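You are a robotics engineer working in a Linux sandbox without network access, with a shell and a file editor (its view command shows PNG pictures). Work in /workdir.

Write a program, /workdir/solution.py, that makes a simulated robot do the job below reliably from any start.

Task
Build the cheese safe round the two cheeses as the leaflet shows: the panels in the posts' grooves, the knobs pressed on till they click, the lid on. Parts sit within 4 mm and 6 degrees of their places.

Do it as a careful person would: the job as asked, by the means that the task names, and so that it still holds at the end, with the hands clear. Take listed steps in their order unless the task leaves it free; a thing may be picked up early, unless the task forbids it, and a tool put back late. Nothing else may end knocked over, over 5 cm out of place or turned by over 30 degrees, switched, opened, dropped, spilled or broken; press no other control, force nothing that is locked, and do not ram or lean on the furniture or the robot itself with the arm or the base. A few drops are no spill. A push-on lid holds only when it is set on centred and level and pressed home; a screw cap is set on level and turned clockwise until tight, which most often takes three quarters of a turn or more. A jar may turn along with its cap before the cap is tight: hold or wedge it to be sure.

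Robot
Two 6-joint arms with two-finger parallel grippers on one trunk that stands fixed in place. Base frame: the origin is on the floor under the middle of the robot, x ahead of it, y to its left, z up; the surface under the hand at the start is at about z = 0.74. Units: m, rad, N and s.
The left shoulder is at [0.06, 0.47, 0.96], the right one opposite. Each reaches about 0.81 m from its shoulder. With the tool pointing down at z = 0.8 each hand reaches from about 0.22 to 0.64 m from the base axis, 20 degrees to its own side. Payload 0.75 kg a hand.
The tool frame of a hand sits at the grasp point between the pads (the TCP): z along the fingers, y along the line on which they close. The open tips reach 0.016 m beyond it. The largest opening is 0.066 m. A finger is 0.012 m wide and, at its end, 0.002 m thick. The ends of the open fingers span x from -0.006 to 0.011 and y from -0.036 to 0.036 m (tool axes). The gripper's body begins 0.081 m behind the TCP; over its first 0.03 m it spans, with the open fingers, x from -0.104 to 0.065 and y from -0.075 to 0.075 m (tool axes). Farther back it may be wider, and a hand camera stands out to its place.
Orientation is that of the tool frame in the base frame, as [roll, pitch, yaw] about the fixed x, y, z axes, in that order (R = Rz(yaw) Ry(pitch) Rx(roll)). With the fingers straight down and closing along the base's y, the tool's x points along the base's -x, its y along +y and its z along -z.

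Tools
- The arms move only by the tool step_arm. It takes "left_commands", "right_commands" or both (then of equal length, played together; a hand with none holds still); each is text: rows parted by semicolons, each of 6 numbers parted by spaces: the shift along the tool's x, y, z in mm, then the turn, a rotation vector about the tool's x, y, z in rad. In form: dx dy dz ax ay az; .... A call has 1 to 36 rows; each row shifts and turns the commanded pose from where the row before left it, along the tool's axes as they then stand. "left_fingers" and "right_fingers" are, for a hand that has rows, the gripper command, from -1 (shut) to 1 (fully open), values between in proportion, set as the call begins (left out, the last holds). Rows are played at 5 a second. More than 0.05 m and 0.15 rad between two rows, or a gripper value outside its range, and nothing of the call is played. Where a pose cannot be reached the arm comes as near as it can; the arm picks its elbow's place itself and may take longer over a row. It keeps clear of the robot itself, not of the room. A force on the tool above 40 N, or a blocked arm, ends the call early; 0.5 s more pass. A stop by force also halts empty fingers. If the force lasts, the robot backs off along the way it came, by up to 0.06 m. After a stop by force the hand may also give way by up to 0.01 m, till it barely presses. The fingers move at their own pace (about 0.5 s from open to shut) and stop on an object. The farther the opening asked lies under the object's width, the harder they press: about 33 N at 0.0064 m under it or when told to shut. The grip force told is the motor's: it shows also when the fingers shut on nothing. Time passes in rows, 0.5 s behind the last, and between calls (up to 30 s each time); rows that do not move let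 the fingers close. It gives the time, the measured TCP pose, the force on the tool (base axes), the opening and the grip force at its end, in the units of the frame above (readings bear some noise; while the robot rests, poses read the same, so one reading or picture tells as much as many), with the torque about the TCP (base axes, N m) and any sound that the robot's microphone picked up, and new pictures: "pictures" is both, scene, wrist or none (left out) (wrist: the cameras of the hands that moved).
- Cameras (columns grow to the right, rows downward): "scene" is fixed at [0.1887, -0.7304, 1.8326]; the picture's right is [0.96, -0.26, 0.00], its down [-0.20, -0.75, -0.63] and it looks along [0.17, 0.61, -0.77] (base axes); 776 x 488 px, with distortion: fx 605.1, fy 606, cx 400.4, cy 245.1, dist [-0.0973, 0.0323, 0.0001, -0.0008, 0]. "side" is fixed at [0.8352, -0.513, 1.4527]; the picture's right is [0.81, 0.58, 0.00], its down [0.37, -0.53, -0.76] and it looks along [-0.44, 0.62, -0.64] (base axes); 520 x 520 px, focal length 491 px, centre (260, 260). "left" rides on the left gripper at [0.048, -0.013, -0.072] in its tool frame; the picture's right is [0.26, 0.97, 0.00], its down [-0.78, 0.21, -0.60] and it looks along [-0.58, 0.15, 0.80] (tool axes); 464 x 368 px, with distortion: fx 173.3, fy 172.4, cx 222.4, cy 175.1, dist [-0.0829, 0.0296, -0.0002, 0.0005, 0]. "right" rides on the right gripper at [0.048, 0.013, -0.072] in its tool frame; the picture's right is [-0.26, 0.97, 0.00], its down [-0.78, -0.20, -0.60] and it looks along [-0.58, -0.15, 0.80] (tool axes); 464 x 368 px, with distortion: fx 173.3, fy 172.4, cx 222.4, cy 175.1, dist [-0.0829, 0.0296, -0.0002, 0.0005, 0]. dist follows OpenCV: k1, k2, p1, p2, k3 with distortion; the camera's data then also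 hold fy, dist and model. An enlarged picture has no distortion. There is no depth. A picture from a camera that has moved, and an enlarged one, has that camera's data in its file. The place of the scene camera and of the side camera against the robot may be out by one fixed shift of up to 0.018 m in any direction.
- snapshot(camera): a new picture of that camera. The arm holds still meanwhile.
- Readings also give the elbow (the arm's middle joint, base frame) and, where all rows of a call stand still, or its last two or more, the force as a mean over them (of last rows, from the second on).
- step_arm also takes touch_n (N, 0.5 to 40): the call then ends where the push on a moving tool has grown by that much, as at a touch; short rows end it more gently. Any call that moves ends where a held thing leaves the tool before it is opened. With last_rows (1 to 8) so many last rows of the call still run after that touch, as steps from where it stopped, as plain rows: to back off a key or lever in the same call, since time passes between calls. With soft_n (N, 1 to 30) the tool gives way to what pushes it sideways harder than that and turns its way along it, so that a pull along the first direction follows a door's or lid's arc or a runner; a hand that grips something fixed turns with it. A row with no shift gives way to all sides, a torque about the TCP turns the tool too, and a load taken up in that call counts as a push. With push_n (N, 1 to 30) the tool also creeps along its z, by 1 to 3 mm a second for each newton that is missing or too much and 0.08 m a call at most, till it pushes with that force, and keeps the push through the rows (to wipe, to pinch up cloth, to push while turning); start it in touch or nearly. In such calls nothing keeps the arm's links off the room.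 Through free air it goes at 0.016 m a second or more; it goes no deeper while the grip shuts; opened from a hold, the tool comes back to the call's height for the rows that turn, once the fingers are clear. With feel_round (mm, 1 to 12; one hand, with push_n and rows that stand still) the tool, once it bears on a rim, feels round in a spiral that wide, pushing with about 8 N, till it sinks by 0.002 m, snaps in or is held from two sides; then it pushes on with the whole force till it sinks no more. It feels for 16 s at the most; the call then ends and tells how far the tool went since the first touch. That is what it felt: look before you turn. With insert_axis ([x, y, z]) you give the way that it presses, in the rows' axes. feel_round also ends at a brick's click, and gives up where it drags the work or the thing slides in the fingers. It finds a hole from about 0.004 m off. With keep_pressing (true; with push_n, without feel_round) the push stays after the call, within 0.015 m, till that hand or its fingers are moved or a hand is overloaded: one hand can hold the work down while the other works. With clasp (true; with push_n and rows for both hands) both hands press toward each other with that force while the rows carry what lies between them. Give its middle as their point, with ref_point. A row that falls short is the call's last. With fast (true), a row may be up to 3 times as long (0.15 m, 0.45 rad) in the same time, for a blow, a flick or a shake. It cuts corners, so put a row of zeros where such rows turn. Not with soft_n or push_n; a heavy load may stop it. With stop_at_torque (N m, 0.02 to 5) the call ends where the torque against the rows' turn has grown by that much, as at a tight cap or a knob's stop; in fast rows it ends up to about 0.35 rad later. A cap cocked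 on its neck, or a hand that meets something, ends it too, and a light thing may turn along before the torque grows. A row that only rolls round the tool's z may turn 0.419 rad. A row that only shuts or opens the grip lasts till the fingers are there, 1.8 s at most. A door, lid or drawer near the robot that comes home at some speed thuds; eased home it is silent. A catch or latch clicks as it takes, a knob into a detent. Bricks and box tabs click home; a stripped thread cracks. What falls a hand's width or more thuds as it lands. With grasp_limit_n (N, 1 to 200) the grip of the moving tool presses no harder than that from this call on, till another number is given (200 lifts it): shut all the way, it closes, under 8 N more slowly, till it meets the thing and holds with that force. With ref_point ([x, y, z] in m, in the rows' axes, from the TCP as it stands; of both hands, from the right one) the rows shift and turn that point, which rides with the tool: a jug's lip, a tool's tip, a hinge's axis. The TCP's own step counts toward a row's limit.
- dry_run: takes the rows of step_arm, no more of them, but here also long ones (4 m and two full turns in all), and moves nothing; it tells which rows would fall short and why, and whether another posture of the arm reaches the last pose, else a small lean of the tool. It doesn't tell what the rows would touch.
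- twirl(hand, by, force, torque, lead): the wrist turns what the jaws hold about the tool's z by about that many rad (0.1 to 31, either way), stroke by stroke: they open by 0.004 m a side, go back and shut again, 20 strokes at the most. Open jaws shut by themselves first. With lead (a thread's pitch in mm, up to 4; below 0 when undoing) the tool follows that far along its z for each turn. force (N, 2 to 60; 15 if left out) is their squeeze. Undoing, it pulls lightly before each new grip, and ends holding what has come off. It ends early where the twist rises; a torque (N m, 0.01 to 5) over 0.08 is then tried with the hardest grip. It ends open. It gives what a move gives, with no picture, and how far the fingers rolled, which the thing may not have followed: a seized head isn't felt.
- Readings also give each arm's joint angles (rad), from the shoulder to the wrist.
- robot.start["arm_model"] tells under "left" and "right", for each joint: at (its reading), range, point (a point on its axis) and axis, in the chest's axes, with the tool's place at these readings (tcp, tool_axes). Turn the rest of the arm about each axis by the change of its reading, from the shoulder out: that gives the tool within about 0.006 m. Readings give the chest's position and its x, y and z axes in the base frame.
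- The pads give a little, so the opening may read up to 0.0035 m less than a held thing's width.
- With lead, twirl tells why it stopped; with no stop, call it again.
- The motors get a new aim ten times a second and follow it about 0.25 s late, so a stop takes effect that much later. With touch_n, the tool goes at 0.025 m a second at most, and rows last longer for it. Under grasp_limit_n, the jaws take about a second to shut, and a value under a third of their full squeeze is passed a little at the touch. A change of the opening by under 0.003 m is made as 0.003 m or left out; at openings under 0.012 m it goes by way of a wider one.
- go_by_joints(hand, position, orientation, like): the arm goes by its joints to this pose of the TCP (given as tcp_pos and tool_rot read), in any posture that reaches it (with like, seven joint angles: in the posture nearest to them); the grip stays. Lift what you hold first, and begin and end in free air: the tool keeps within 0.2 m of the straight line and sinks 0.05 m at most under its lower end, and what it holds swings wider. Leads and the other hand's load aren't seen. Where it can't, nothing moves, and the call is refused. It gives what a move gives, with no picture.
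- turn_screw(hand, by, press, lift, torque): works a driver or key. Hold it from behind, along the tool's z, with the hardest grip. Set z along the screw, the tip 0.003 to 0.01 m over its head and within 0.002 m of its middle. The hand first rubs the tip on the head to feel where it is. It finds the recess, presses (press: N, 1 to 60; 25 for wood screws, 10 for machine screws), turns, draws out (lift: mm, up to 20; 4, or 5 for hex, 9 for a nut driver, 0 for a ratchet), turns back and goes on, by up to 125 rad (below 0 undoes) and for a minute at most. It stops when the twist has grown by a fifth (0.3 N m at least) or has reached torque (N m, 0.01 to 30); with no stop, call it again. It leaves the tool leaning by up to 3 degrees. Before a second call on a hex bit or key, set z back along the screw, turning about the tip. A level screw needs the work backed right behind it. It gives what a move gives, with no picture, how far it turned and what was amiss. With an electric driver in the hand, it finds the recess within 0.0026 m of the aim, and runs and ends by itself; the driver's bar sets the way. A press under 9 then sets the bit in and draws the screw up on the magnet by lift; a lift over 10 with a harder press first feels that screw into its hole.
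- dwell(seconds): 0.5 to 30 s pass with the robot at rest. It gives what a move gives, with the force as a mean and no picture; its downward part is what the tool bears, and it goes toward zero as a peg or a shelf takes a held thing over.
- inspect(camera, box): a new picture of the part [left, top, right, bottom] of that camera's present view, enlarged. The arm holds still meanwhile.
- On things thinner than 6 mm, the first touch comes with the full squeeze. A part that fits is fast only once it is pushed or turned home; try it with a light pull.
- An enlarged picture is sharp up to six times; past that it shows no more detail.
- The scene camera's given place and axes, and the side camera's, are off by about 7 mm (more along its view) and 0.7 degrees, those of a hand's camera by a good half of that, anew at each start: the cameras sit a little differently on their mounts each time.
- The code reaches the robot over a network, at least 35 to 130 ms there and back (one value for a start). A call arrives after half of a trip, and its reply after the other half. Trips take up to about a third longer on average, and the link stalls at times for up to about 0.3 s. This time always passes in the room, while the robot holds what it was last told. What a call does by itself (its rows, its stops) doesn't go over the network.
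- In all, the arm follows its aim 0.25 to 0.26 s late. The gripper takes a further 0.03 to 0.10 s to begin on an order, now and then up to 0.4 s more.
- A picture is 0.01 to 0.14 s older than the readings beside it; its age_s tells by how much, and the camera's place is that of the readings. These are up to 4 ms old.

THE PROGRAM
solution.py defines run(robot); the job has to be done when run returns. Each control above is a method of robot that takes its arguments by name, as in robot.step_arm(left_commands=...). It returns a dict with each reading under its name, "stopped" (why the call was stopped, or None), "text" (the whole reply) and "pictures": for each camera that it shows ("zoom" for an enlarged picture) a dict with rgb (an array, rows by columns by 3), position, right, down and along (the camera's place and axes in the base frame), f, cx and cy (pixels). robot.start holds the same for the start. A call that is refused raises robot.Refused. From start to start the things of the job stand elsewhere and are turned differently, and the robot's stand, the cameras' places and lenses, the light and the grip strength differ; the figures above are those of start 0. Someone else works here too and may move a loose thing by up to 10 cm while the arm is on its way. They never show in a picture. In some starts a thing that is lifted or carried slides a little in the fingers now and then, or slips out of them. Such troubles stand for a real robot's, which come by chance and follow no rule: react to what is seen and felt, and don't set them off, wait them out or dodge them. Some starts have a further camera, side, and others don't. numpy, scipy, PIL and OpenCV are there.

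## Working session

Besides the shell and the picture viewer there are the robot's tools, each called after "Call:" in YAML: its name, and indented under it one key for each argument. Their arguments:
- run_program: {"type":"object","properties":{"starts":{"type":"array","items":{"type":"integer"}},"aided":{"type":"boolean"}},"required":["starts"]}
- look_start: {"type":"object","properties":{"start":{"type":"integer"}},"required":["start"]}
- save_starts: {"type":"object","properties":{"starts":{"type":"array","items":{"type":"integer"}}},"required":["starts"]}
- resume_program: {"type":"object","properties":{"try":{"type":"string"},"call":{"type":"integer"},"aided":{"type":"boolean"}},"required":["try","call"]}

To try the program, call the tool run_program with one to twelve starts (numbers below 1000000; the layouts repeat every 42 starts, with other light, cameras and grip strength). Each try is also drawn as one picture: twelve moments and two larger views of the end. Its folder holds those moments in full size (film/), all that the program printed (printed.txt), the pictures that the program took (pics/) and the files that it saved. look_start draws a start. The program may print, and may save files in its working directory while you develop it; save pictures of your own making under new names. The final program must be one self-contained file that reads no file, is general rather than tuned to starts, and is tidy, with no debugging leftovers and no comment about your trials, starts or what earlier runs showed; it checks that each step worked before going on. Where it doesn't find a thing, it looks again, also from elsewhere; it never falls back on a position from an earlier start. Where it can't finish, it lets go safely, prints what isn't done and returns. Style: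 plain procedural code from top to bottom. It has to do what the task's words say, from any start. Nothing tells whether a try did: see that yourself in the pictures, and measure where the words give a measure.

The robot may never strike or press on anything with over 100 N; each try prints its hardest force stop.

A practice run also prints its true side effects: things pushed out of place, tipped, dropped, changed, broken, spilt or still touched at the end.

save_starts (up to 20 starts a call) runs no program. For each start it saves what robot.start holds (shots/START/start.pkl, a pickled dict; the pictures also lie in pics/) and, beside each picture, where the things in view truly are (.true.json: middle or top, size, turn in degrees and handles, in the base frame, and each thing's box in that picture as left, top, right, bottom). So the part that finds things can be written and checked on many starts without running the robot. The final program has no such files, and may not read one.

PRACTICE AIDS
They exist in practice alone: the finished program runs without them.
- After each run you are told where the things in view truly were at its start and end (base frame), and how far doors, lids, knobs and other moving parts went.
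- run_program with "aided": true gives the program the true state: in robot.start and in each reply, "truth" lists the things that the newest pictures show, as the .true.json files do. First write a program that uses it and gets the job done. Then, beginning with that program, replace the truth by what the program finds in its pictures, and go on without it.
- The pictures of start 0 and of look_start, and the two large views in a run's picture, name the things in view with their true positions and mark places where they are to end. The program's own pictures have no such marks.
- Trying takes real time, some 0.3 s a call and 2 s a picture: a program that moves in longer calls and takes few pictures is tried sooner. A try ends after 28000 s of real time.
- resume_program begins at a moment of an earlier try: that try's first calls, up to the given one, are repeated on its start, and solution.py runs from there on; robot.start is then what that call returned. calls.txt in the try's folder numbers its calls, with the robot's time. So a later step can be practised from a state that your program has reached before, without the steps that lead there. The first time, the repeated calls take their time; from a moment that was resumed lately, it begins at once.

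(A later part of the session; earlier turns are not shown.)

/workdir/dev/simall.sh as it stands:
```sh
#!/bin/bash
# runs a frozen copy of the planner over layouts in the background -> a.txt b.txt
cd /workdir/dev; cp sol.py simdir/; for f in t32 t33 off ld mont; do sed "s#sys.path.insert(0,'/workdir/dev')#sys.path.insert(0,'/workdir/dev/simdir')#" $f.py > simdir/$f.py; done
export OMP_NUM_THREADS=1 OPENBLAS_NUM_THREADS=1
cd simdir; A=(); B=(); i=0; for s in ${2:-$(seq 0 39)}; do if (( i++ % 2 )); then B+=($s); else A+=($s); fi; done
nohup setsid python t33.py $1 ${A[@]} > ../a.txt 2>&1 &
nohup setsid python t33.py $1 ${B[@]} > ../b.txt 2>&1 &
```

```bash
cd /workdir && sleep 240; cat dev/a.txt dev/b.txt; cat dev/src/40_vision.py
```

```text
nohup: failed to run command 'setsid': No such file or directory
nohup: failed to run command 'setsid': No such file or directory
# ---------------------------------------------------------------- pictures

def lens_of(picture):
    return dict(f=np.array([picture['f'], picture.get('fy', picture['f'])]), dist=picture.get('dist'),
                centre=np.array([picture['cx'], picture['cy']]), size=np.array(picture['rgb'].shape[1::-1]))


def place_of(picture):
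    axes = np.array([picture['right'], picture['down'], picture['along']]).T
    return pose(Rotation.from_matrix(axes).as_matrix(), picture['position'])


def pixels(lens, points):
    """Pixels of points given in the camera's frame; far outside the picture for those out of sight."""
    xy = points[:, :2] / np.maximum(points[:, 2:], 1e-4)
    if lens['dist'] is not None:
        k1, k2, p1, p2, _ = lens['dist']
        x, y = np.clip(xy, -3, 3).T
        r2 = x * x + y * y
        g = 1 + k1 * r2 + k2 * r2 * r2
        xy = np.c_[x * g + 2 * p1 * x * y + p2 * (r2 + 2 * x * x), y * g + p1 * (r2 + 2 * y * y) + 2 * p2 * x * y]
    return np.where(points[:, 2:] > 0.005, np.clip(xy * lens['f'] + lens['centre'], -1e4, 1e4), -1e4)


def inside(lens, uv, border=3):
    return np.all((uv > border) & (uv < lens['size'] - 1 - border), 1)


def camera_pose(name, q=None):
    return tool_at(name, q) @ eye_of(name) if name in HANDS else CAMERA[name]['pose']


def take_picture(name, points=None, border=8):
    """A picture from a camera: its whole view, or enlarged round the points (None if they are out of sight)."""
    if points is None:
        picture = LINK['robot'].snapshot(camera=name)['pictures'][name]
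    else:
        lens = CAMERA[name]['lens']
        uv = pixels(lens, apply(inv(camera_pose(name)), points))
        uv = uv[inside(lens, uv, -20)]
        if len(uv) < 3:
            return None
        low, high = uv.min(0) - border, uv.max(0) + border
        half = np.maximum((high - low) / 2, lens['size'] / 12)
        low, high = np.maximum((low + high) / 2 - half, 0), np.minimum((low + high) / 2 + half, lens['size'])
        picture = LINK['robot'].inspect(camera=name, box=[int(v) for v in (*low, *high)])['pictures']['zoom']
    return dict(name=name, rgb=picture['rgb'], lens=lens_of(picture), pose=camera_pose(name), blurred={},
                q=ARM[name]['q'] if name in HANDS else None, robot=arm_shapes('left') + arm_shapes('right'))


def note_table_colour(picture):
    """The table's colour in a camera's whole view is its white for all later pictures."""
    spots = np.array([(x, y, TABLE) for x in np.arange(0.3, 0.68, 0.01) for y in np.arange(-0.4, 0.7, 0.01)])
    uv = pixels(picture['lens'], apply(inv(picture['pose']), spots))
    u, v = uv[inside(picture['lens'], uv)].astype(int).T
    rgb = picture['rgb'][v, u] + 2.0
    pale = (rgb.min(1) > 0.6 * rgb.max(1)) & (rgb.max(1) > 70)
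    CAMERA[picture['name']]['white'] = np.median(rgb[pale], 0) if pale.sum() > 50 else np.array([160.0, 150, 135])


def colours(picture):
    """How much each pixel looks like wood, yellow, red, green, dark and the bare table."""
    if 'colours' not in picture:
        rgb = (cv2.GaussianBlur(picture['rgb'].astype(np.float32), (0, 0), 0.7) + 2) / CAMERA[picture['name']]['white']
        r, g, b = np.moveaxis(rgb, 2, 0)
        hue = np.degrees(np.arctan2(0.866 * (g - b), r - (g + b) / 2))
        hue = np.where(hue < -90, hue + 360, hue)
        value = rgb.max(2)
        strength = 1 - rgb.min(2) / value
        band = lambda *edges: np.interp(hue, edges, (0, 1, 1, 0))
        vivid = np.interp(strength, (0.25, 0.42), (0, 1)) * np.interp(value, (0.08, 0.16), (0, 1))
        green = np.interp(strength, (0.14, 0.28), (0, 1)) * np.interp(value, (0.05, 0.1), (0, 1)) * band(80, 110, 185, 205)
        pale = (1 - vivid) * (1 - green)
        lit = np.interp(value, (0.36, 0.56), (0, 1))
        picture['colours'] = np.dstack([vivid * band(12, 21, 45, 54), vivid * band(26, 34, 65, 75),
                                        vivid * band(-25, -12, 17, 25), green, pale * (1 - lit), pale * lit]).astype(np.float32)
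    return picture['colours']


def lit(picture):
    """Where the picture has light enough to show edges."""
    if 'lit' not in picture:
        value = (cv2.blur(picture['rgb'], (4, 4)) / CAMERA[picture['name']]['white']).max(2)
        picture['lit'] = cv2.dilate(value, np.ones((17, 17), np.uint8)) > 0.22
    return picture['lit']


def blurred(picture, level):
    """The picture with shadows evened out and colour stressed, blurred for a search at this level."""
    if level not in picture['blurred']:
        root = np.sqrt(cv2.GaussianBlur(picture['rgb'].astype(np.float32), (0, 0), 0.7 * 2 ** level) + 4)
        picture['blurred'][level] = 2 * root - root.mean(2, keepdims=True)
    return picture['blurred'][level]


# ---------------------------------------------------------------- fitting edge models

def shapes_of(things):
    return [(SHAPE[thing['kind']], thing['pose']) for thing in things]


def edge_samples(items, picture, others, most=700):
    """Points on the edges of (shape, pose) pairs that the picture should show.

    Gives the points, their pixels, the edge normals in the picture (pointing into the shape) and their colours.
    """
    lens, view, eye = picture['lens'], inv(picture['pose']), picture['pose'][:3, 3]
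    E = np.concatenate([np.concatenate([apply(T, s['edges'][:, :2]), s['edges'][:, 2:] @ T[:3, :3].T], 1) for s, T in items])
    tint = np.concatenate([shape['tint'] for shape, _ in items])
    facing = (E[:, 2:] * unit(eye - E[:, :2].mean(1))[:, None]).sum(2)
    shown = (facing.prod(1) < 0) | np.concatenate([shape['sharp'] for shape, _ in items]) & (facing.min(1) > 0)
    E, tint = E[shown], tint[shown]
    length = norm(unit(E[:, 0] - eye) - unit(E[:, 1] - eye)) * lens['f'][0]
    total = np.r_[0, np.cumsum(length)]
    at = np.arange(0.5, total[-1], max(np.clip(total[-1] / 40, 1, 3), total[-1] / (4 * most)))
    k = np.searchsorted(total, at) - 1
    X = E[k, 0] + (E[k, 1] - E[k, 0]) * ((at - total[k]) / length[k])[:, None]
    uv = pixels(lens, apply(view, X))
    keep = np.flatnonzero(inside(lens, uv))
    keep = keep[lit(picture)[uv[keep, 1].astype(int), uv[keep, 0].astype(int)]]
    keep = keep[~hidden(X[keep], eye, solids(items + others + picture['robot']))]
    keep = keep[::len(keep) // most + 1]
    X, k = X[keep], k[keep]
    uv = pixels(lens, apply(view, X))
    normal = unit(pixels(lens, apply(view, X + 1e-4 * unit(E[k, 1] - E[k, 0]))) - uv)[:, ::-1] * (1, -1)
    inward = pixels(lens, apply(view, X - 1e-4 * (E[k, 2] + E[k, 3]))) - uv
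    return X, uv, normal * np.where((normal * inward).sum(1) < 0, -1, 1)[:, None], tint[k]


def tint_at(picture, uv, tint):
    u, v = np.moveaxis(np.clip(np.round(uv), 0, picture['lens']['size'] - 1).astype(int), -1, 0)
    return colours(picture)[v, u, tint]


def edge_candidates(picture, uv, normal, tint, sigma):
    """The strongest picture edges along each normal, within 3 sigma: their offsets (pixels) and weights."""
    level = int(max(0, np.ceil(np.log2(sigma / 3))))
    step = 0.5 * 2 ** level
    n = int(3 * sigma / step) + 6
    offsets = np.arange(-n, n + 1) * step
    profile = 0
    for aside in (-3 * step, 0, 3 * step):
        g = (uv[:, None] + normal[:, None] * offsets[:, None] + aside * normal[:, None, ::-1] * (1, -1)).astype(np.float32)
        profile = profile + cv2.remap(blurred(picture, level), g[..., 0], g[..., 1], cv2.INTER_LINEAR,
                                      borderMode=cv2.BORDER_REPLICATE) / 3
    slope = norm(profile[:, 2:] - profile[:, :-2])
    before, here, after = slope[:, :-2], slope[:, 1:-1], slope[:, 2:]
    peaks = np.where((here > before) & (here >= after) & (here > 0.15), here, 0)
    best = np.argsort(-peaks, 1)[:, :5]
    before, peaks, after = (np.take_along_axis(a, best, 1) for a in (before, peaks, after))
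    found = offsets[2:-2][best] + (peaks > 0) * 0.5 * step * (before - after) / np.minimum(before - 2 * peaks + after, -1e-6)
    own = tint_at(picture, uv[:, None] + normal[:, None] * (found + 1 + 2 * step)[..., None], tint[:, None])
    return found, np.minimum(peaks, 1) * (0.25 + 0.75 * own)


def edge_equations(items, frame, offset, picture, slip, others, width):
    """What a picture says about a body's motion in frame and about the picture's own slip, linearised.

    Gives the derivatives, the offsets of the candidate edges, their weights, and how well the colour agrees.
    """
    X, uv, normal, tint = edge_samples(items, picture, others)
    if len(X) < 12:
        return None
    seen = apply(inv(picture['pose']), X)
    scale = picture['lens']['f'][0] / seen[:, 2:]
    uv = uv + slip * scale
    sigma = max(0.8, width * MM * np.median(scale))
    found, weight = edge_candidates(picture, uv, normal, tint, sigma)
    push = (np.c_[normal, -(normal * seen[:, :2]).sum(1) / seen[:, 2]] * scale) @ picture['pose'][:3, :3].T @ frame[:3, :3]
    J = np.c_[push, np.cross(apply(inv(frame), X) - offset, push), normal * scale]
    return J / sigma, found / sigma, weight, tint_at(picture, uv + 2 * normal, tint)


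def fit_bodies(bodies, pictures, others, widths, gauge=None):
    """Moves bodies till their edges lie on those in the pictures, searching the given widths (mm) one by one.

    A body is a list of (shape, pose) pairs, a frame, and how far it may be off along and about that frame's axes.
    Pictures from other cameras than gauge may be off by a slip of their own.  Gives for each body its motion, the
    share of its edge points that were matched (the worst over the level directions), the share that has the right
    colour, and the information on the motion.
    """
    slips = np.repeat([1e-6 if gauge in (None, picture['name']) else 1.5 * MM for picture in pictures], 2)
    prior = np.diag(np.concatenate([spread for _, _, spread in bodies] + [slips]) ** -2.0)
    x, first = np.zeros(len(prior)), 6 * len(bodies)
    motions = lambda: [frame @ twist(x[6 * b:6 * b + 6]) @ inv(frame) for b, (_, frame, _) in enumerate(bodies)]
    for width in widths:
        moved = [[(shape, motion @ T) for shape, T in body[0]] for body, motion in zip(bodies, motions())]
        parts = [(np.zeros((0, len(x))), np.zeros((0, 5)), np.zeros((0, 5)), np.zeros(0), np.zeros(0), np.zeros(0))]
        for b, i in itertools.product(range(len(bodies)), range(len(pictures))):
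            columns = np.r_[6 * b:6 * b + 6, first + 2 * i:first + 2 * i + 2]
            rest = list(others) + [item for items in moved[:b] + moved[b + 1:] for item in items]
            part = edge_equations(moved[b], bodies[b][1], x[columns[:3]], pictures[i], x[columns[6:]], rest, width)
            if part:
                n = len(part[0])
                parts.append((part[0] @ np.eye(len(x))[columns], *part[1:], np.full(n, b), np.full(n, min(1 / 6, 15 / n))))
        J, found, weight, own, body, trust = (np.concatenate(a) for a in zip(*parts))
        step = np.zeros(len(x))
        for _ in range(6):
            w = weight * np.exp(-0.5 * (found - (J @ step)[:, None]) ** 2)
            w /= w.sum(1, keepdims=True) + 0.08
            info = J.T @ (J * (trust * w.sum(1))[:, None]) + prior
            step = np.linalg.solve(info, J.T @ (trust * (w * found).sum(1)) - prior @ x)
        x += step
    results = []
    for b, motion in enumerate(motions()):
        level, block = J[body == b, 6 * b:6 * b + 2], slice(6 * b, 6 * b + 6)
        matched = np.linalg.solve(level.T @ level + np.eye(2), level.T @ (level * w.sum(1)[body == b, None]))
        results.append(dict(motion=motion, match=np.linalg.eigvals(matched).real.min(), count=len(level),
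                            colour=own[body == b].sum() / max(1, len(level)), spread=inv(info)[block, block]))
    return results


def fit_edges(items, pictures, frame, spread, others=(), widths=(4, 2.5, 1.5, 1, 0.6, 0.4, 0.3), gauge=None):
    return fit_bodies([(items, frame, spread)], pictures, others, widths, gauge)[0]
```

```bash
cd /workdir && sed -i 's/nohup setsid /nohup /' dev/simall.sh && bash dev/simall.sh r; sleep 5; cat dev/a.txt dev/b.txt; cat dev/src/20_shapes.py | sed -n 1,195p
```

```text
# ---------------------------------------------------------------- shapes (drawn in mm)
# A shape has edges (two ends and two face normals) to fit to pictures, convex solids that hide and
# collide, and points on its skin that are tested against the solids of other shapes.

WOOD, YELLOW, RED, GREEN, DARK, BARE = range(6)
FACES = 28
BOX_SIDES = np.r_[np.eye(3), -np.eye(3)]


def square(half, z, at=(0, 0), half_y=None):
    half_y = half if half_y is None else half_y
    return np.array([[at[0] + i * half, at[1] + j * half_y, z] for i, j in ((1, -1), (1, 1), (-1, 1), (-1, -1))], float)


def circle(radius, z, at=(0, 0), n=36):
    a = np.arange(n) * 2 * np.pi / n
    return np.c_[at[0] + radius * np.cos(a), at[1] + radius * np.sin(a), np.full(n, z)]


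def block(low, high):
    return np.array(list(itertools.product(*zip(low, high))), float)


def loft(loops, first=-1, last=1):
    """Edges of the skin through the loops; first and last tell whether the end faces look up or down."""
    L = np.array(loops, float)
    N, n = np.roll(L, -1, 1), L.shape[1]
    F = unit(np.cross(N[1:] - L[:-1], L[1:] - N[:-1]))
    C = np.concatenate([np.tile((0, 0, first), (1, n, 1)), F, np.tile((0, 0, last), (1, n, 1))])
    around = np.stack([L, N, C[:-1], C[1:]], 2).reshape(-1, 4, 3)
    along = np.stack([L[:-1], L[1:], F, np.roll(F, 1, 1)], 2).reshape(-1, 4, 3)
    return np.concatenate([around, along])


def lathe(profile, at=(0, 0), first=-1, last=1):
    return loft([circle(r, z, at) for r, z in profile], first, last)


def drums(profile):
    return [np.r_[circle(*a, n=12), circle(*b, n=12)] for a, b in zip(profile, profile[1:])]


def fourfold(items):
    return [np.array(item, float) @ rz(k * np.pi / 2).T for k in range(4) for item in items]


def make_shape(hulls, skins=(), gap=8, smooth=None):
    """hulls: the corners of each solid; skins: (colour, edges) pairs; gap: spacing of the skin points.

    Skins of the colour smooth show only their outlines.
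    """
    planes, balls, points = [], [], []
    for corners in hulls:
        hull = ConvexHull(corners)
        box = np.c_[BOX_SIDES, -(corners @ BOX_SIDES.T).max(0)]
        faces = np.unique(np.round(np.r_[hull.equations, box], 5) + 0.0, axis=0)
        planes.append(np.r_[faces, np.tile((0, 0, 0, -1e4), (FACES - len(faces), 1))])
        middle = (corners.min(0) + corners.max(0)) / 2
        balls.append(np.r_[middle, norm(corners - middle).max()])
        for a, b, c in corners[hull.simplices]:
            n = int(min(max(norm(a - b), norm(b - c), norm(c - a)) / gap, 24)) + 1
            points += [(i * a + j * b + (n - i - j) * c) / n for i in range(n + 1) for j in range(n + 1 - i)]
    points = np.array(points)
    points = points[np.argsort(-norm(points - points.mean(0)), kind='stable')]
    points = points[np.unique(np.round(points / gap), axis=0, return_index=True)[1]]
    edges = np.concatenate([e for _, e in skins] + [np.zeros((0, 4, 3))])
    tint = np.array([tint for tint, e in skins for _ in e], int)
    return dict(planes=np.array(planes) * (1, 1, 1, MM), balls=np.array(balls) * MM, points=points * MM,
                corners=np.concatenate(hulls) * MM, edges=edges * np.array([MM, MM, 1, 1])[:, None],
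                tint=tint, sharp=((edges[:, 2] * edges[:, 3]).sum(1) < 0.85) & (tint != smooth))


def base_shape():
    wall = lambda z: np.concatenate(fourfold([[(76.7, -69.7, z), (76.7, 69.7, z), (69.7, 69.7, z)]]))
    wood = [loft([square(100.1, 1), square(100.1, 27.8)]), loft([wall(27.8), wall(10)], 1)]
    wood += fourfold([loft([square(9, 27.8, (85, 85)), square(7.4, 26, (85, 85))], 1)[:4]])
    rings = [lathe([(35.2, 10.2), (35.2, 13.3), (31.9, 13.3), (31.9, 10.2)], (a, a), -1, -1) for a in (31, -31)]
    hulls = [block((-100, -100, 0), (100, 100, 10))]
    hulls += fourfold([block((76.5, -70, 0), (100, 70, 28)), block((69.5, 69.5, 0), (100, 100, 28))])
    return make_shape(hulls, [(WOOD, e) for e in wood] + [(GREEN, e) for e in rings], 14, GREEN)


def frame_shape():
    wood = [loft([square(100, 0), square(100, 12)]), loft([square(70, 12), square(70, 0)], 1, -1)]
    wood += fourfold([loft([square(6.8, 12, (85, 85)), square(4.8, 10, (85, 85))], 1)[:4]])
    return make_shape(fourfold([block((70, -100, 0), (100, 100, 12))]), [(WOOD, e) for e in wood], 14)


def post_shape():
    """Its origin is at the shoulder; the grooves face +x and +y."""
    section = lambda g, z: np.array([(x, y, z) for x, y in (
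        (13, -13), (13, -g), (6, -g), (6, g), (13, g), (13, 13),
        (g, 13), (g, 6), (-g, 6), (-g, 13), (-13, 13), (-13, -13))], float)
    peg = [(4, 116), (4, 136), (1, 139)]
    wood = [loft([section(3.6, 0), section(3.6, 112), section(5.5, 116)]),
            loft([square(7, -17), square(7, 0)]), lathe(peg, first=1)]
    hulls = [block((-13, -13, 0), (6, 6, 116)), block((-7, -7, -17), (7, 7, 0)), drums(peg)[0]]
    hulls += [np.array([(i * x, j * y, z) for g, z in ((3.6, 0), (3.6, 112), (5.5, 116))
                        for x in (g, 13) for y in (g, 13)]) for i, j in ((1, 1), (1, -1), (-1, 1))]
    return make_shape(hulls, [(WOOD, e) for e in wood])


def panel_shape():
    """It stands on its lower edge, along x."""
    outline = lambda t: np.array([(x, z, t) for x, z in (
        (76.5, 0), (78.5, 2), (78.5, 113), (76.5, 115), (-76.5, 115), (-78.5, 113), (-78.5, 2), (-76.5, 0))])
    window = loft([square(60.5, t, (0, 57.5), 39.5) for t in (3, -3)], 1, -1)[:8]
    upright = rx(np.pi / 2).T
    green = np.concatenate([loft([outline(-3), outline(3)]), window]) @ upright
    return make_shape([np.r_[outline(-3), outline(3)] @ upright], [(GREEN, green)], 12)


def lid_shape():
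    handle = [(10, 14.5), (10, 24), (12.2, 31.8), (9.7, 36), (2, 37)]
    green = [loft([square(68.5, 0), square(68.5, 8)]), loft([square(73.6, 8), square(73.6, 14.5)])]
    hulls = [block((-68.5, -68.5, 0), (68.5, 68.5, 8)), block((-73.6, -73.6, 8), (73.6, 73.6, 14.5))]
    return make_shape(hulls + drums(handle[:4]), [(GREEN, e) for e in green] + [(WOOD, lathe(handle, first=1))], 12)


def saucer_shape():
    rim = [(33 + 1.9 * np.cos(a), 18.4 + 1.9 * np.sin(a)) for a in np.radians(np.arange(-15, 166, 30))]
    profile = [(29.7, 0), (29.7, 4)] + rim + [(27, 4.5)]
    wall = [(29.5, 0), (34.8, 19.5), (31.4, 19.5), (26, 0)]
    hulls = [np.array([(r * np.cos(a), r * np.sin(a), z) for r, z in wall for a in (k * np.pi / 8, (k + 1) * np.pi / 8)])
             for k in range(16)]
    return make_shape(hulls + drums([(30, 0), (30, 4)]), [(RED, lathe(profile))])


def round_shape(tint, profile):
    return make_shape(drums(profile), [(tint, lathe(profile))], 6, tint)


def rack_shape(half_x, half_y):
    edges = loft([square(half_x, 0, half_y=half_y), square(half_x, 22, half_y=half_y)])
    return make_shape([block((-half_x, -half_y, 0), (half_x, half_y, 22))], [(DARK, edges)], 20)


SHAPE = dict(
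    base=base_shape(), frame=frame_shape(), post=post_shape(), panel=panel_shape(), lid=lid_shape(),
    saucer=saucer_shape(), post_rack=rack_shape(110, 25), panel_rack=rack_shape(92, 83),
    cheese=round_shape(YELLOW, [(21.3, 0), (23.6, 3.8), (24.3, 20), (24.2, 37), (21.7, 42.5), (18.8, 43.8)]),
    knob=round_shape(RED, [(8.2, 0), (11, 15.3), (10.2, 20), (6, 22)]))

# The arm's own shapes: a finger is drawn for the +y side with its pad at y = 0.
FINGER = make_shape([
    np.r_[block((-3, 0, 16), (8, 2.5, 16)), block((-6, 0, 0), (11, 10, 0)), block((-26, 4, -50), (28, 29, -50))],
    np.r_[block((-26, 4, -50), (28, 29, -50)), block((-26, 4, -100), (28, 43, -70))]], gap=5)
PALM = make_shape([block((-40, -62, -110), (32, 62, -70)), block((-45, -35, -225), (32, 35, -110)),
                   block((-113, -24, -143), (-45, 24, -94)), block((32, -27, -95), (64, 27, -66))], gap=16)
FOREARM = make_shape([block((-30, -35, -20), (30, 35, 320))], gap=30)
UPPER_ARM = make_shape([block((-30, -45, -30), (80, 45, 320))], gap=30)


def solids(items):
    """The solids of (shape, pose) pairs in the base frame: their face planes and their enclosing balls."""
    planes, balls = [np.zeros((0, FACES, 4))], [np.zeros((0, 4))]
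    for shape, T in items:
        normal = shape['planes'][..., :3] @ T[:3, :3].T
        planes.append(np.dstack([normal, shape['planes'][..., 3] - normal @ T[:3, 3]]))
        balls.append(np.c_[apply(T, shape['balls'][:, :3]), shape['balls'][:, 3]])
    return np.concatenate(planes), np.concatenate(balls)


def distances(points, scene, limit=0.03):
    """Each point's distance (at most limit) from the solids; below zero inside one."""
    planes, balls = scene
    near = norm(np.clip(balls[:, :3], points.min(0), points.max(0)) - balls[:, :3]) < balls[:, 3] + limit
    planes, balls = planes[near], balls[near]
    apart = (balls[:, :3] ** 2).sum(1)[:, None] - 2 * balls[:, :3] @ points.T + (points ** 2).sum(1)
    out = np.full(len(points), limit)
    for faces, beyond in zip(planes, np.sqrt(np.abs(apart)) - balls[:, 3:]):
        close = beyond < out
        out[close] = np.clip((faces[:, :3] @ points[close].T + faces[:, 3:]).max(0), beyond[close], out[close])
    return out


def clearance(points, scene, limit=0.03):
    return distances(points, scene, limit).min()


def hidden(points, eye, scene):
    """Which points the solids hide from the eye."""
    planes, balls = scene
    outside = (planes @ np.r_[eye, 1]).max(1) > 0
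    planes, balls = planes[outside], balls[outside]
    ray, to_ball = unit(points - eye), balls[:, :3] - eye
    along = ray @ to_ball.T
    i, k = np.nonzero(((to_ball ** 2).sum(1) - along ** 2 < balls[:, 3] ** 2)
                      & (along - balls[:, 3] < norm(points - eye)[:, None]))
    at_point = (planes[k] @ np.c_[points[i], np.ones(len(i))][..., None])[..., 0] + 0.4 * MM
    at_eye = (planes @ np.r_[eye, 1])[k] + 0.4 * MM
    cut = at_point / np.where(at_point == at_eye, 1e-9, at_point - at_eye)
    enter = np.where(at_point > 0, np.where(at_eye > 0, 2, cut), 0).max(1, initial=0)
    leave = np.where((at_point <= 0) & (at_eye > 0), cut, 1).min(1, initial=1)
    return np.bincount(i[enter < leave], minlength=len(points)) > 0
```

```bash
cd /workdir && cat dev/src/60_calibrate.py; grep -h "heard" runs/016_start5/log.txt | cut -c1-250 | head; cat dev/a.txt dev/b.txt
```

```text
# ---------------------------------------------------------------- calibration

def box_shape(low, high):
    return make_shape([block(low, high) / MM], gap=1000), np.eye(4)


def set_up(robot):
    """Notes the start readings and the cameras, and brings both arms to known commands, clear of the table."""
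    for state in (LINK, ARM, CAMERA, THINGS, ROOM):
        state.clear()
    LINK['robot'] = robot
    for hand in HANDS:
        ARM[hand] = dict(cal=np.zeros(24), lag=np.zeros((2, 6)), held=None, grip=None)
    take_readings(robot.start)
    for name, picture in robot.start['pictures'].items():
        CAMERA[name] = dict(lens=lens_of(picture), pose=place_of(picture))
    for hand in HANDS:
        CAMERA[hand]['mount'] = inv(links(hand, ARM[hand]['q'])[2]) @ CAMERA[hand].pop('pose')
    ROOM.update(table=box_shape((0.2, -1, 0), (1.2, 1.2, TABLE)), stand=box_shape((-0.5, -1, 0), (0.18, 1, 0.85)),
                unknown=box_shape((0.2, -1, 0), (1.2, 1.2, TABLE + 0.19)), leaflet=box_shape((0.76, -0.3, 0), (1.2, 0.7, 1.3)))
    for hand in HANDS:
        T = tool_at(hand)
        anchor(hand, joints_for(hand, shift(z=max(0.0, 1.04 - T[2, 3])) @ T, 0.2))
    for hand in HANDS:
        travel(hand, PARK[hand], OPENING)


def gaze(eye, target, hand, roll, aside=0.0, ahead=0.14):
    """A tool pose with its camera at eye and the target in the part of the picture that the fingers leave free."""
    view = unit(target - eye)
    across = unit(np.cross(view, rz(roll)[:, 0]))
    R = np.array([np.cross(across, view), across, view]).T @ rz(np.pi) @ rx(aside) @ ry(ahead)
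    return pose(R, eye - R @ eye_of(hand)[:3, 3])


def rough_places(wide, base):
    """Where the base at its known pose may appear in a whole view, if the camera is turned a little on its mount."""
    cuts, eye, turn = cuts_of([new_thing('base')]), wide['pose'][:3, 3], np.eye(4)
    free_of_robot(wide)
    for reach in (0.09, 0.04, 0.02):
        yaws = yaw_of(base) + np.linspace(-2.2, 2.2, 7) * max(reach, 0.04)
        place = search(cuts, [dict(wide, pose=inv(turn) @ wide['pose'])], around(base[:3, 3], reach), yaws)[0][1]
        known, found = unit(base[:3, 3] - eye), unit(place[:3, 3] + (0, 0, TABLE) - eye)
        step = np.cross(known, found)
        step += known * (yaw_of(inv(base) @ place) - step[2]) * known[2]
        turn = turn @ shift(*eye) @ twist(np.r_[0, 0, 0, step]) @ shift(*-eye)
    return [turn @ base, base]


def fit_base(picture, starts, widths):
    """The best of the base's fits to a picture from several starts."""
    best = None
    for T in starts:
        fit = fit_edges([(SHAPE['base'], T)], [picture], T, [0.012] * 3 + [0.06] * 3, widths=widths)
        if best is None or fit['match'] * fit['colour'] > best['match'] * best['colour']:
            best = dict(fit, pose=fit['motion'] @ T)
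        if best['match'] > 0.75:
            break
    return best


def base_sighting(name, wide, starts):
    """Measures the base as a camera sees it, without trusting the camera's place."""
    T = fit_base(wide, starts, (5, 3.5, 2.5, 1.5, 1))['pose']
    close = take_picture(name, apply(T, SHAPE['base']['corners']), 12)
    if close is None:
        return None
    starts = [T] + starts + [T @ shift(*step) for step in 0.012 * BOX_SIDES]
    fit = fit_base(close, starts, (4, 2.5, 1.5, 1, 0.6, 0.4, 0.3, 0.3))
    if fit['match'] < 0.66 or fit['colour'] < 0.6 or fit['count'] < 150:
        return None
    spread = fit['spread'] + np.diag(np.repeat([0.3 * MM, 0.001], 3) ** 2)
    return dict(q=wide['q'], seen=inv(close['pose']) @ fit['pose'], weight=np.linalg.cholesky(inv(spread)).T)


def solve_calibration(hand, sightings, base, base_free):
    """Fits the arm's calibration, and if free the base's place, to the sightings.  Gives the base and the misfit."""
    spread = np.r_[CALIBRATION_SPREAD, np.array([0.05, 0.05, 0.3]) if base_free else np.full(3, 1e-6)]
    placed = lambda x: base @ pose(rz(x[26]), (x[24], x[25], 0))

    def misfit(x):
        to_base, eye = inv(placed(x)), eye_of(hand, x[:24])
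        return np.array([s['weight'] @ untwist(to_base @ tool_at(hand, s['q'], x[:24]) @ eye @ s['seen']) for s in sightings])

    x = least_squares(lambda x: np.r_[misfit(x).ravel(), x / spread], np.r_[ARM[hand]['cal'], 0, 0, 0],
                      loss='soft_l1', f_scale=2, x_scale=spread, max_nfev=15, ftol=1e-3).x
    ARM[hand]['cal'] = x[:24]
    return placed(x), float(np.median(norm(misfit(x))))


def calibration_views(hand, base, count):
    """Joint vectors, as unlike each other as can be, from which the hand's camera sees the base."""
    random, scene, points, options = np.random.default_rng(1), obstacles(hand), hand_points(OPENING), []
    for _ in range(3000):
        eye = random.uniform((0.2, base[1, 3] - 0.45, 1.04), (0.6, base[1, 3] + 0.4, 1.2))
        if unit(eye - base[:3, 3])[2] > 0.62 and len(options) < 150:
            T = gaze(eye, base[:3, 3], hand, *random.uniform((-np.pi, -0.45, 0.05), (np.pi, 0.45, 0.25)))
            q = joints_for(hand, T, -0.1)
            if q is not None and abs(q[3]) < 1.3 and T[2, 2] < -0.5 and room_at(hand, q, points, scene) > 0.025:
                options.append(q)
    weight, chosen, ordered = np.array([2, 2, 2, 1.5, 1.5, 0.6]), [ARM[hand]['q']], [ARM[hand]['q']]
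    while options and len(chosen) <= count:
        chosen.append(max(options, key=lambda q: norm((np.array(chosen) - q) * weight).min()))
    del chosen[0]
    while chosen:
        ordered.append(chosen.pop(int(np.argmin(norm(np.array(chosen) - ordered[-1])))))
    return ordered[1:]


def first_sight():
    """Looks for the base with the left hand's camera from one place after another."""
    for x, y, ahead in ((0.38, 0.16, 0.46), (0.34, 0.0, 0.46), (0.40, 0.34, 0.48), (0.30, -0.02, 0.44)):
        target = np.array([ahead, y - 0.04, TABLE])
        travel('left', gaze(np.array([x, y + 0.06, 1.16]), target, 'left', 0.0))
        rest('left')
        wide = take_picture('left')
        note_table_colour(wide)
        places = search(cuts_of([new_thing('base')]), [wide], around(target, 0.3), np.radians(np.arange(0, 90, 4)), 2, 0.1)
        sighting = base_sighting('left', wide, [place @ turn @ shift(z=TABLE) for _, place in places for turn in turns(4)[:2]])
        if sighting:
            T = wide['pose'] @ sighting['seen']
            return sighting, pose(rz(yaw_of(T)), (T[0, 3], T[1, 3], TABLE))
    raise Trouble('the base is not in sight')


def calibrate():
    """Calibrates both arms and the fixed cameras against the base.  Gives its pose and the whole views taken."""
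    sighting, base = first_sight()
    views = []
    for hand, sightings in (('left', [sighting]), ('right', [])):
        if sightings:
            base = solve_calibration(hand, sightings, base, True)[0]
        for q in calibration_views(hand, base, 11):
            travel(hand, tool_at(hand, q))
            rest(hand)
            views.append(take_picture(hand))
            if 'white' not in CAMERA[hand]:
                note_table_colour(views[-1])
            sighting = base_sighting(hand, views[-1], rough_places(views[-1], base))
            if sighting:
                sightings.append(sighting)
                base, misfit = solve_calibration(hand, sightings, base, hand == 'left')
        park(hand)
        if len(sightings) < 6 or misfit > 8:
            raise Trouble('the %s arm could not be calibrated' % hand)
    for view in views:
        view['pose'] = camera_pose(view['name'], view['q'])
    for name in [name for name in CAMERA if name not in HANDS]:
        wide = take_picture(name)
        note_table_colour(wide)
        sighting = base_sighting(name, wide, rough_places(wide, base))
        if sighting and norm(untwist(inv(wide['pose']) @ base @ inv(sighting['seen']))) < 0.07:
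            wide['pose'] = CAMERA[name]['pose'] = base @ inv(sighting['seen'])
            views.append(wide)
        else:
            del CAMERA[name]
    return base, views
1145 1520    ! step_arm None | heard: snap ["right joints allow a turn about the tool's z of", 'heard']
0 Lsa17 Lsa17 Lfr0>T slide0(0.51,0.17) slide0(0.52,0.32) Lkn0>T Rch15>T Lch0 Rch15>T Lch0 Lpo0 Lpo0 Lpo0 Lpo15(0.3) Lpa22 Lpa22 Rpa55>H15 Lpa30(1.1) Lfr0 Lkn0 Lkn0 Lkn15 Lkn42 Rli30>T Lli0 37s
2 Lsa17 Lsa17 Lfr0>T slide0(0.50,0.24) slide0(0.50,0.40) Lkn0>T Rch15>T Lch0 Rch15>T Lch0 Lpo0 Lpo0 Lpo0 Lpo0 Lpa15 Lpa15 Lpa22 Rpa55>H15 Lfr0 Lkn0 Lkn0 Lkn15 Lkn30 Rli30>T Lli0 43s
1 Lsa17 Lsa17 Lfr0>T Lkn15>T slide0(0.47,0.37) Lkn0>T Rch36>T Lch0 Rch36>T Lch0 Lpo0 Lpo0 Lpo0 Lpo0(0.4) Lpa0 Lpa15 Lpa15 Lpa15 Lfr0 Lkn0 Lkn0 Lkn15 Lkn30 Rli30>T Lli30 57s
```

```bash
cd /workdir && cat dev/src/45_search.py; cat dev/ed.py; cat dev/lg.sh; cat dev/mv.py
```

```text
# ---------------------------------------------------------------- searching by colour

CELL = 2.5 * MM
WHOLE_TABLE = (0.18, -0.62, 0.84, 0.88)
TINT = dict(base=WOOD, frame=WOOD, post=WOOD, panel=GREEN, lid=GREEN, saucer=RED, knob=RED, cheese=YELLOW,
            post_rack=DARK, panel_rack=DARK)


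def around(point, reach):
    return point[0] - reach, point[1] - reach, point[0] + reach, point[1] + reach


def free_of_robot(picture):
    """A coarse mask (one cell for 8 pixels each way) of where the arms do not stand in the picture."""
    if 'free' not in picture:
        lens = picture['lens']
        u, v = np.meshgrid(np.arange(4.0, lens['size'][0] + 8, 8), np.arange(4.0, lens['size'][1] + 8, 8))
        xy = (np.c_[u.ravel(), v.ravel()] - lens['centre']) / lens['f']
        xy = cv2.undistortPoints(xy[:, None], np.eye(3), lens['dist'])[:, 0]
        far = apply(picture['pose'], 2 * np.c_[xy, np.ones(len(xy))])
        picture['free'] = ~hidden(far, picture['pose'][:3, 3], solids(picture['robot'])).reshape(u.shape)
    return picture['free']


def layer(pictures, tint, z, area, known):
    """For a level grid at height z: from -1 where some view sees past it to 1 where all views show the colour.

    Pixels that show one of the known things are left out.
    """
    x, y = np.meshgrid(np.arange(area[0], area[2], CELL), np.arange(area[1], area[3], CELL))
    points = np.c_[x.ravel(), y.ravel(), np.full(x.size, z)]
    yes, no = np.zeros(x.size), np.zeros(x.size)
    for picture in pictures:
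        uv = pixels(picture['lens'], apply(inv(picture['pose']), points))
        seen = np.flatnonzero(inside(picture['lens'], uv, 0))
        u, v = np.round(uv[seen]).astype(int).T
        open_to_view = np.ones(picture['rgb'].shape[:2], np.uint8)
        for shape, T in shapes_of(known):
            outline = pixels(picture['lens'], apply(inv(picture['pose']) @ T, shape['corners'] * 1.12))
            if np.abs(outline).max() < 3000:
                cv2.fillConvexPoly(open_to_view, cv2.convexHull(np.round(outline).astype(np.int32)), 0)
        c = colours(picture)[v, u] * (free_of_robot(picture)[v // 8, u // 8] * open_to_view[v, u])[:, None]
        yes[seen] += c[:, tint]
        no[seen] += 3 * c[:, BARE] + 0.6 * (c[:, :BARE].max(1) - c[:, tint])
    return ((yes - no) / (yes + no + 0.5)).reshape(x.shape).astype(np.float32)


def stencil(items, z):
    """A cut through shapes that stand round the origin: positive within them, negative on a rim outside."""
    planes, balls = solids(items)
    n = int(max(norm(apply(T, shape['corners'])[:, :2]).max() for shape, T in items) / CELL) + 6
    x, y = np.meshgrid(*[np.arange(-n, n + 1) * CELL] * 2)
    points = np.stack([x, y, np.full(x.shape, z), np.ones(x.shape)], 2)
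    distance = np.min([(points @ faces.T).max(2) for faces in planes], 0)
    within = distance < 0.5 * MM
    gap = cv2.distanceTransform((~within).astype(np.uint8), cv2.DIST_L2, 3) * CELL
    rim = (gap > 4 * MM) & (gap < 12 * MM)
    return (within / within.sum() - rim / rim.sum()).astype(np.float32)


def search(cuts, pictures, area, yaws, count=1, apart=0.03, known=()):
    """Where shapes fit the colours best, as (score up to 1, level pose) pairs.

    cuts: (colour, height, stencil) triples; the pose carries the stencils' origin to the place found.
    """
    pad = max(len(cut) for _, _, cut in cuts) // 2
    wide = np.array(area) + np.array([-1, -1, 1, 1]) * pad * CELL
    layers = [layer(pictures, tint, z, wide, known) for tint, z, _ in cuts]
    scores = []
    for yaw in yaws:
        total = 0
        for image, (_, _, cut) in zip(layers, cuts):
            turn = cv2.getRotationMatrix2D((len(cut) // 2, len(cut) // 2), -np.degrees(yaw), 1)
            total = total + cv2.filter2D(image, -1, cv2.warpAffine(cut, turn, cut.shape))
        scores.append(total[pad:-pad, pad:-pad] / (2 * len(cuts)))
    best, which, found = np.max(scores, 0), np.argmax(scores, 0), []
    for _ in range(count):
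        j, i = np.unravel_index(best.argmax(), best.shape)
        found.append((float(best[j, i]), pose(rz(yaws[which[j, i]]), (area[0] + i * CELL, area[1] + j * CELL, 0))))
        cv2.circle(best, (int(i), int(j)), int(apart / CELL), -1, -1)
    return found


def cuts_of(things, origin=np.eye(4)):
    """Colour cuts through each kind among the things, with the given level pose as their origin."""
    cuts = []
    for kind in sorted({thing['kind'] for thing in things}):
        items = [(shape, inv(origin) @ T) for shape, T in shapes_of([t for t in things if t['kind'] == kind])]
        heights = apply(items[0][1], items[0][0]['corners'])[:, 2]
        shares = dict(base=[0.2], lid=[0.3], saucer=[0.15], post=[0.45, 0.75], panel=[0.92, 0.97]).get(kind, [0.5])
        for z in heights.min() + np.ptp(heights) * np.array(shares):
            cuts.append((TINT[kind], z, stencil(items, z)))
    return cuts
def sub(p,*pairs):
    p='/workdir/dev/src/'+p; s=open(p).read()
    for a,b in zip(pairs[::2],pairs[1::2]):
        assert a in s,(p,a); s=s.replace(a,b)
    open(p,'w').write(s)
def cut(p,a,b,new):
    p='/workdir/dev/src/'+p; s=open(p).read(); i=s.index(a); j=s.index(b,i) if b else len(s); open(p,'w').write(s[:i]+new+s[j:])
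#!/bin/bash
# lg.sh RUN fromcall tocall [v]
awk -v a=${2:-0} -v b=${3:-99999} '($1+0>=a && $1+0<=b && $1 ~ /^[0-9]+$/) || /Error|Trouble:|Refused/' /workdir/runs/$1/log.txt | if [ -z "$4" ]; then grep -v '  fit \|  settle\| find '; else cat; fi | cut -c1-${W:-190} | sed 's/  */ /g'
# lists when things truly moved while not near a hand
from ld import *
for run in sys.argv[1:]:
    D=load(run); last={}
    for e in D:
        if e['tag']!='pic' or not e['truth']: continue
        for n in ('top frame','green safe lid','cheese safe base'):
            c=[t for t in e['truth'] if t['name']==n]
            if c:
                p=np.r_[c[0]['centre'],c[0]['yaw']]
                if n in last and norm((p-last[n][1])[:3])>0.004: print(run,n,'between',last[n][0],e['call'],last[n][1],p)
                last[n]=(e['call'],p)
```

```bash
cd /workdir && W=130 bash dev/lg.sh 016_start5 1130 1215 | head -70
```

```text
1133 1508 grip moved 1.3 w 20.9
1138 1514 lower 0.0 [-2.6 -0.3 -2.1 4.1 0.6 1.6] F [2.5 4.8 5.2]
1139 1515 step [371.5 165.9 917.4] F [1.9 4.6 5.8] [-2.7 1.1 -1.5]
1140 1516 step [371.4 166.7 917.5] F [1.1 3.7 5.6] [-2.9 1.1 -1.5]
1141 1517 step [371.1 167. 916.4] F [2. 6. 8.5] [-2.5 0.7 -1.4]
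1142 1518 step [371.5 166.9 916.5] F [ 0.3 -1. 8.5] [ 2.7 -0.2 1.6]
1143 1519 step [371.4 166.5 915.7] F [-2.2 -5.4 10.9] [ 2.9 -1.1 1.4]
1144 1520 step [372.2 167.3 915.9] F [ 2.4 6.1 14.7] [-1.8 1. -1.9]
1145 1520 ! step_arm None | heard: snap ["right joints allow a turn about the tool's z of", 'heard']
1145 1521 step [372.7 166.9 910.3] F [-0.6 -2.4 16.3] [ 1.9 -0.1 0.6]
1146 1522 step [372.6 166.8 910.4] F [ 3. 8.4 19.1] [-0.8 0.5 -1.9]
1147 1523 step [372.6 166.8 910.4] F [-1.1 -4.5 20.9] [ 3.7 -0.8 0.4]
1148 1524 step [372.8 168. 910.4] F [ 1.1 2.9 25.1] [-1.7 -0.6 -2.2]
1149 1525 step [372.9 167.9 910.4] F [ 0.2 -0.1 28.1] [ 5.2 -0.9 2.2]
1150 1526 step [372.9 167.8 910.6] F [-0.9 -8.3 33.2] [ 6.3 -0.1 2.9]
1151 1527 step [372.9 167.8 910.6] F [-1.7 -7.3 32.7] [5.6 0.1 2.6]
1151 1527 pressed False
1158 1531 seated knob [-0.7 -1.7 -0. 0. 0. 0. ]
1158 1531 ===== knob cpu 13 wall 1116
1158 1531 Traceback (most recent call last):
<run_path>.Trouble: no way to bring a knob into place
1158 1531 ===== end cpu 14 wall 1116
```

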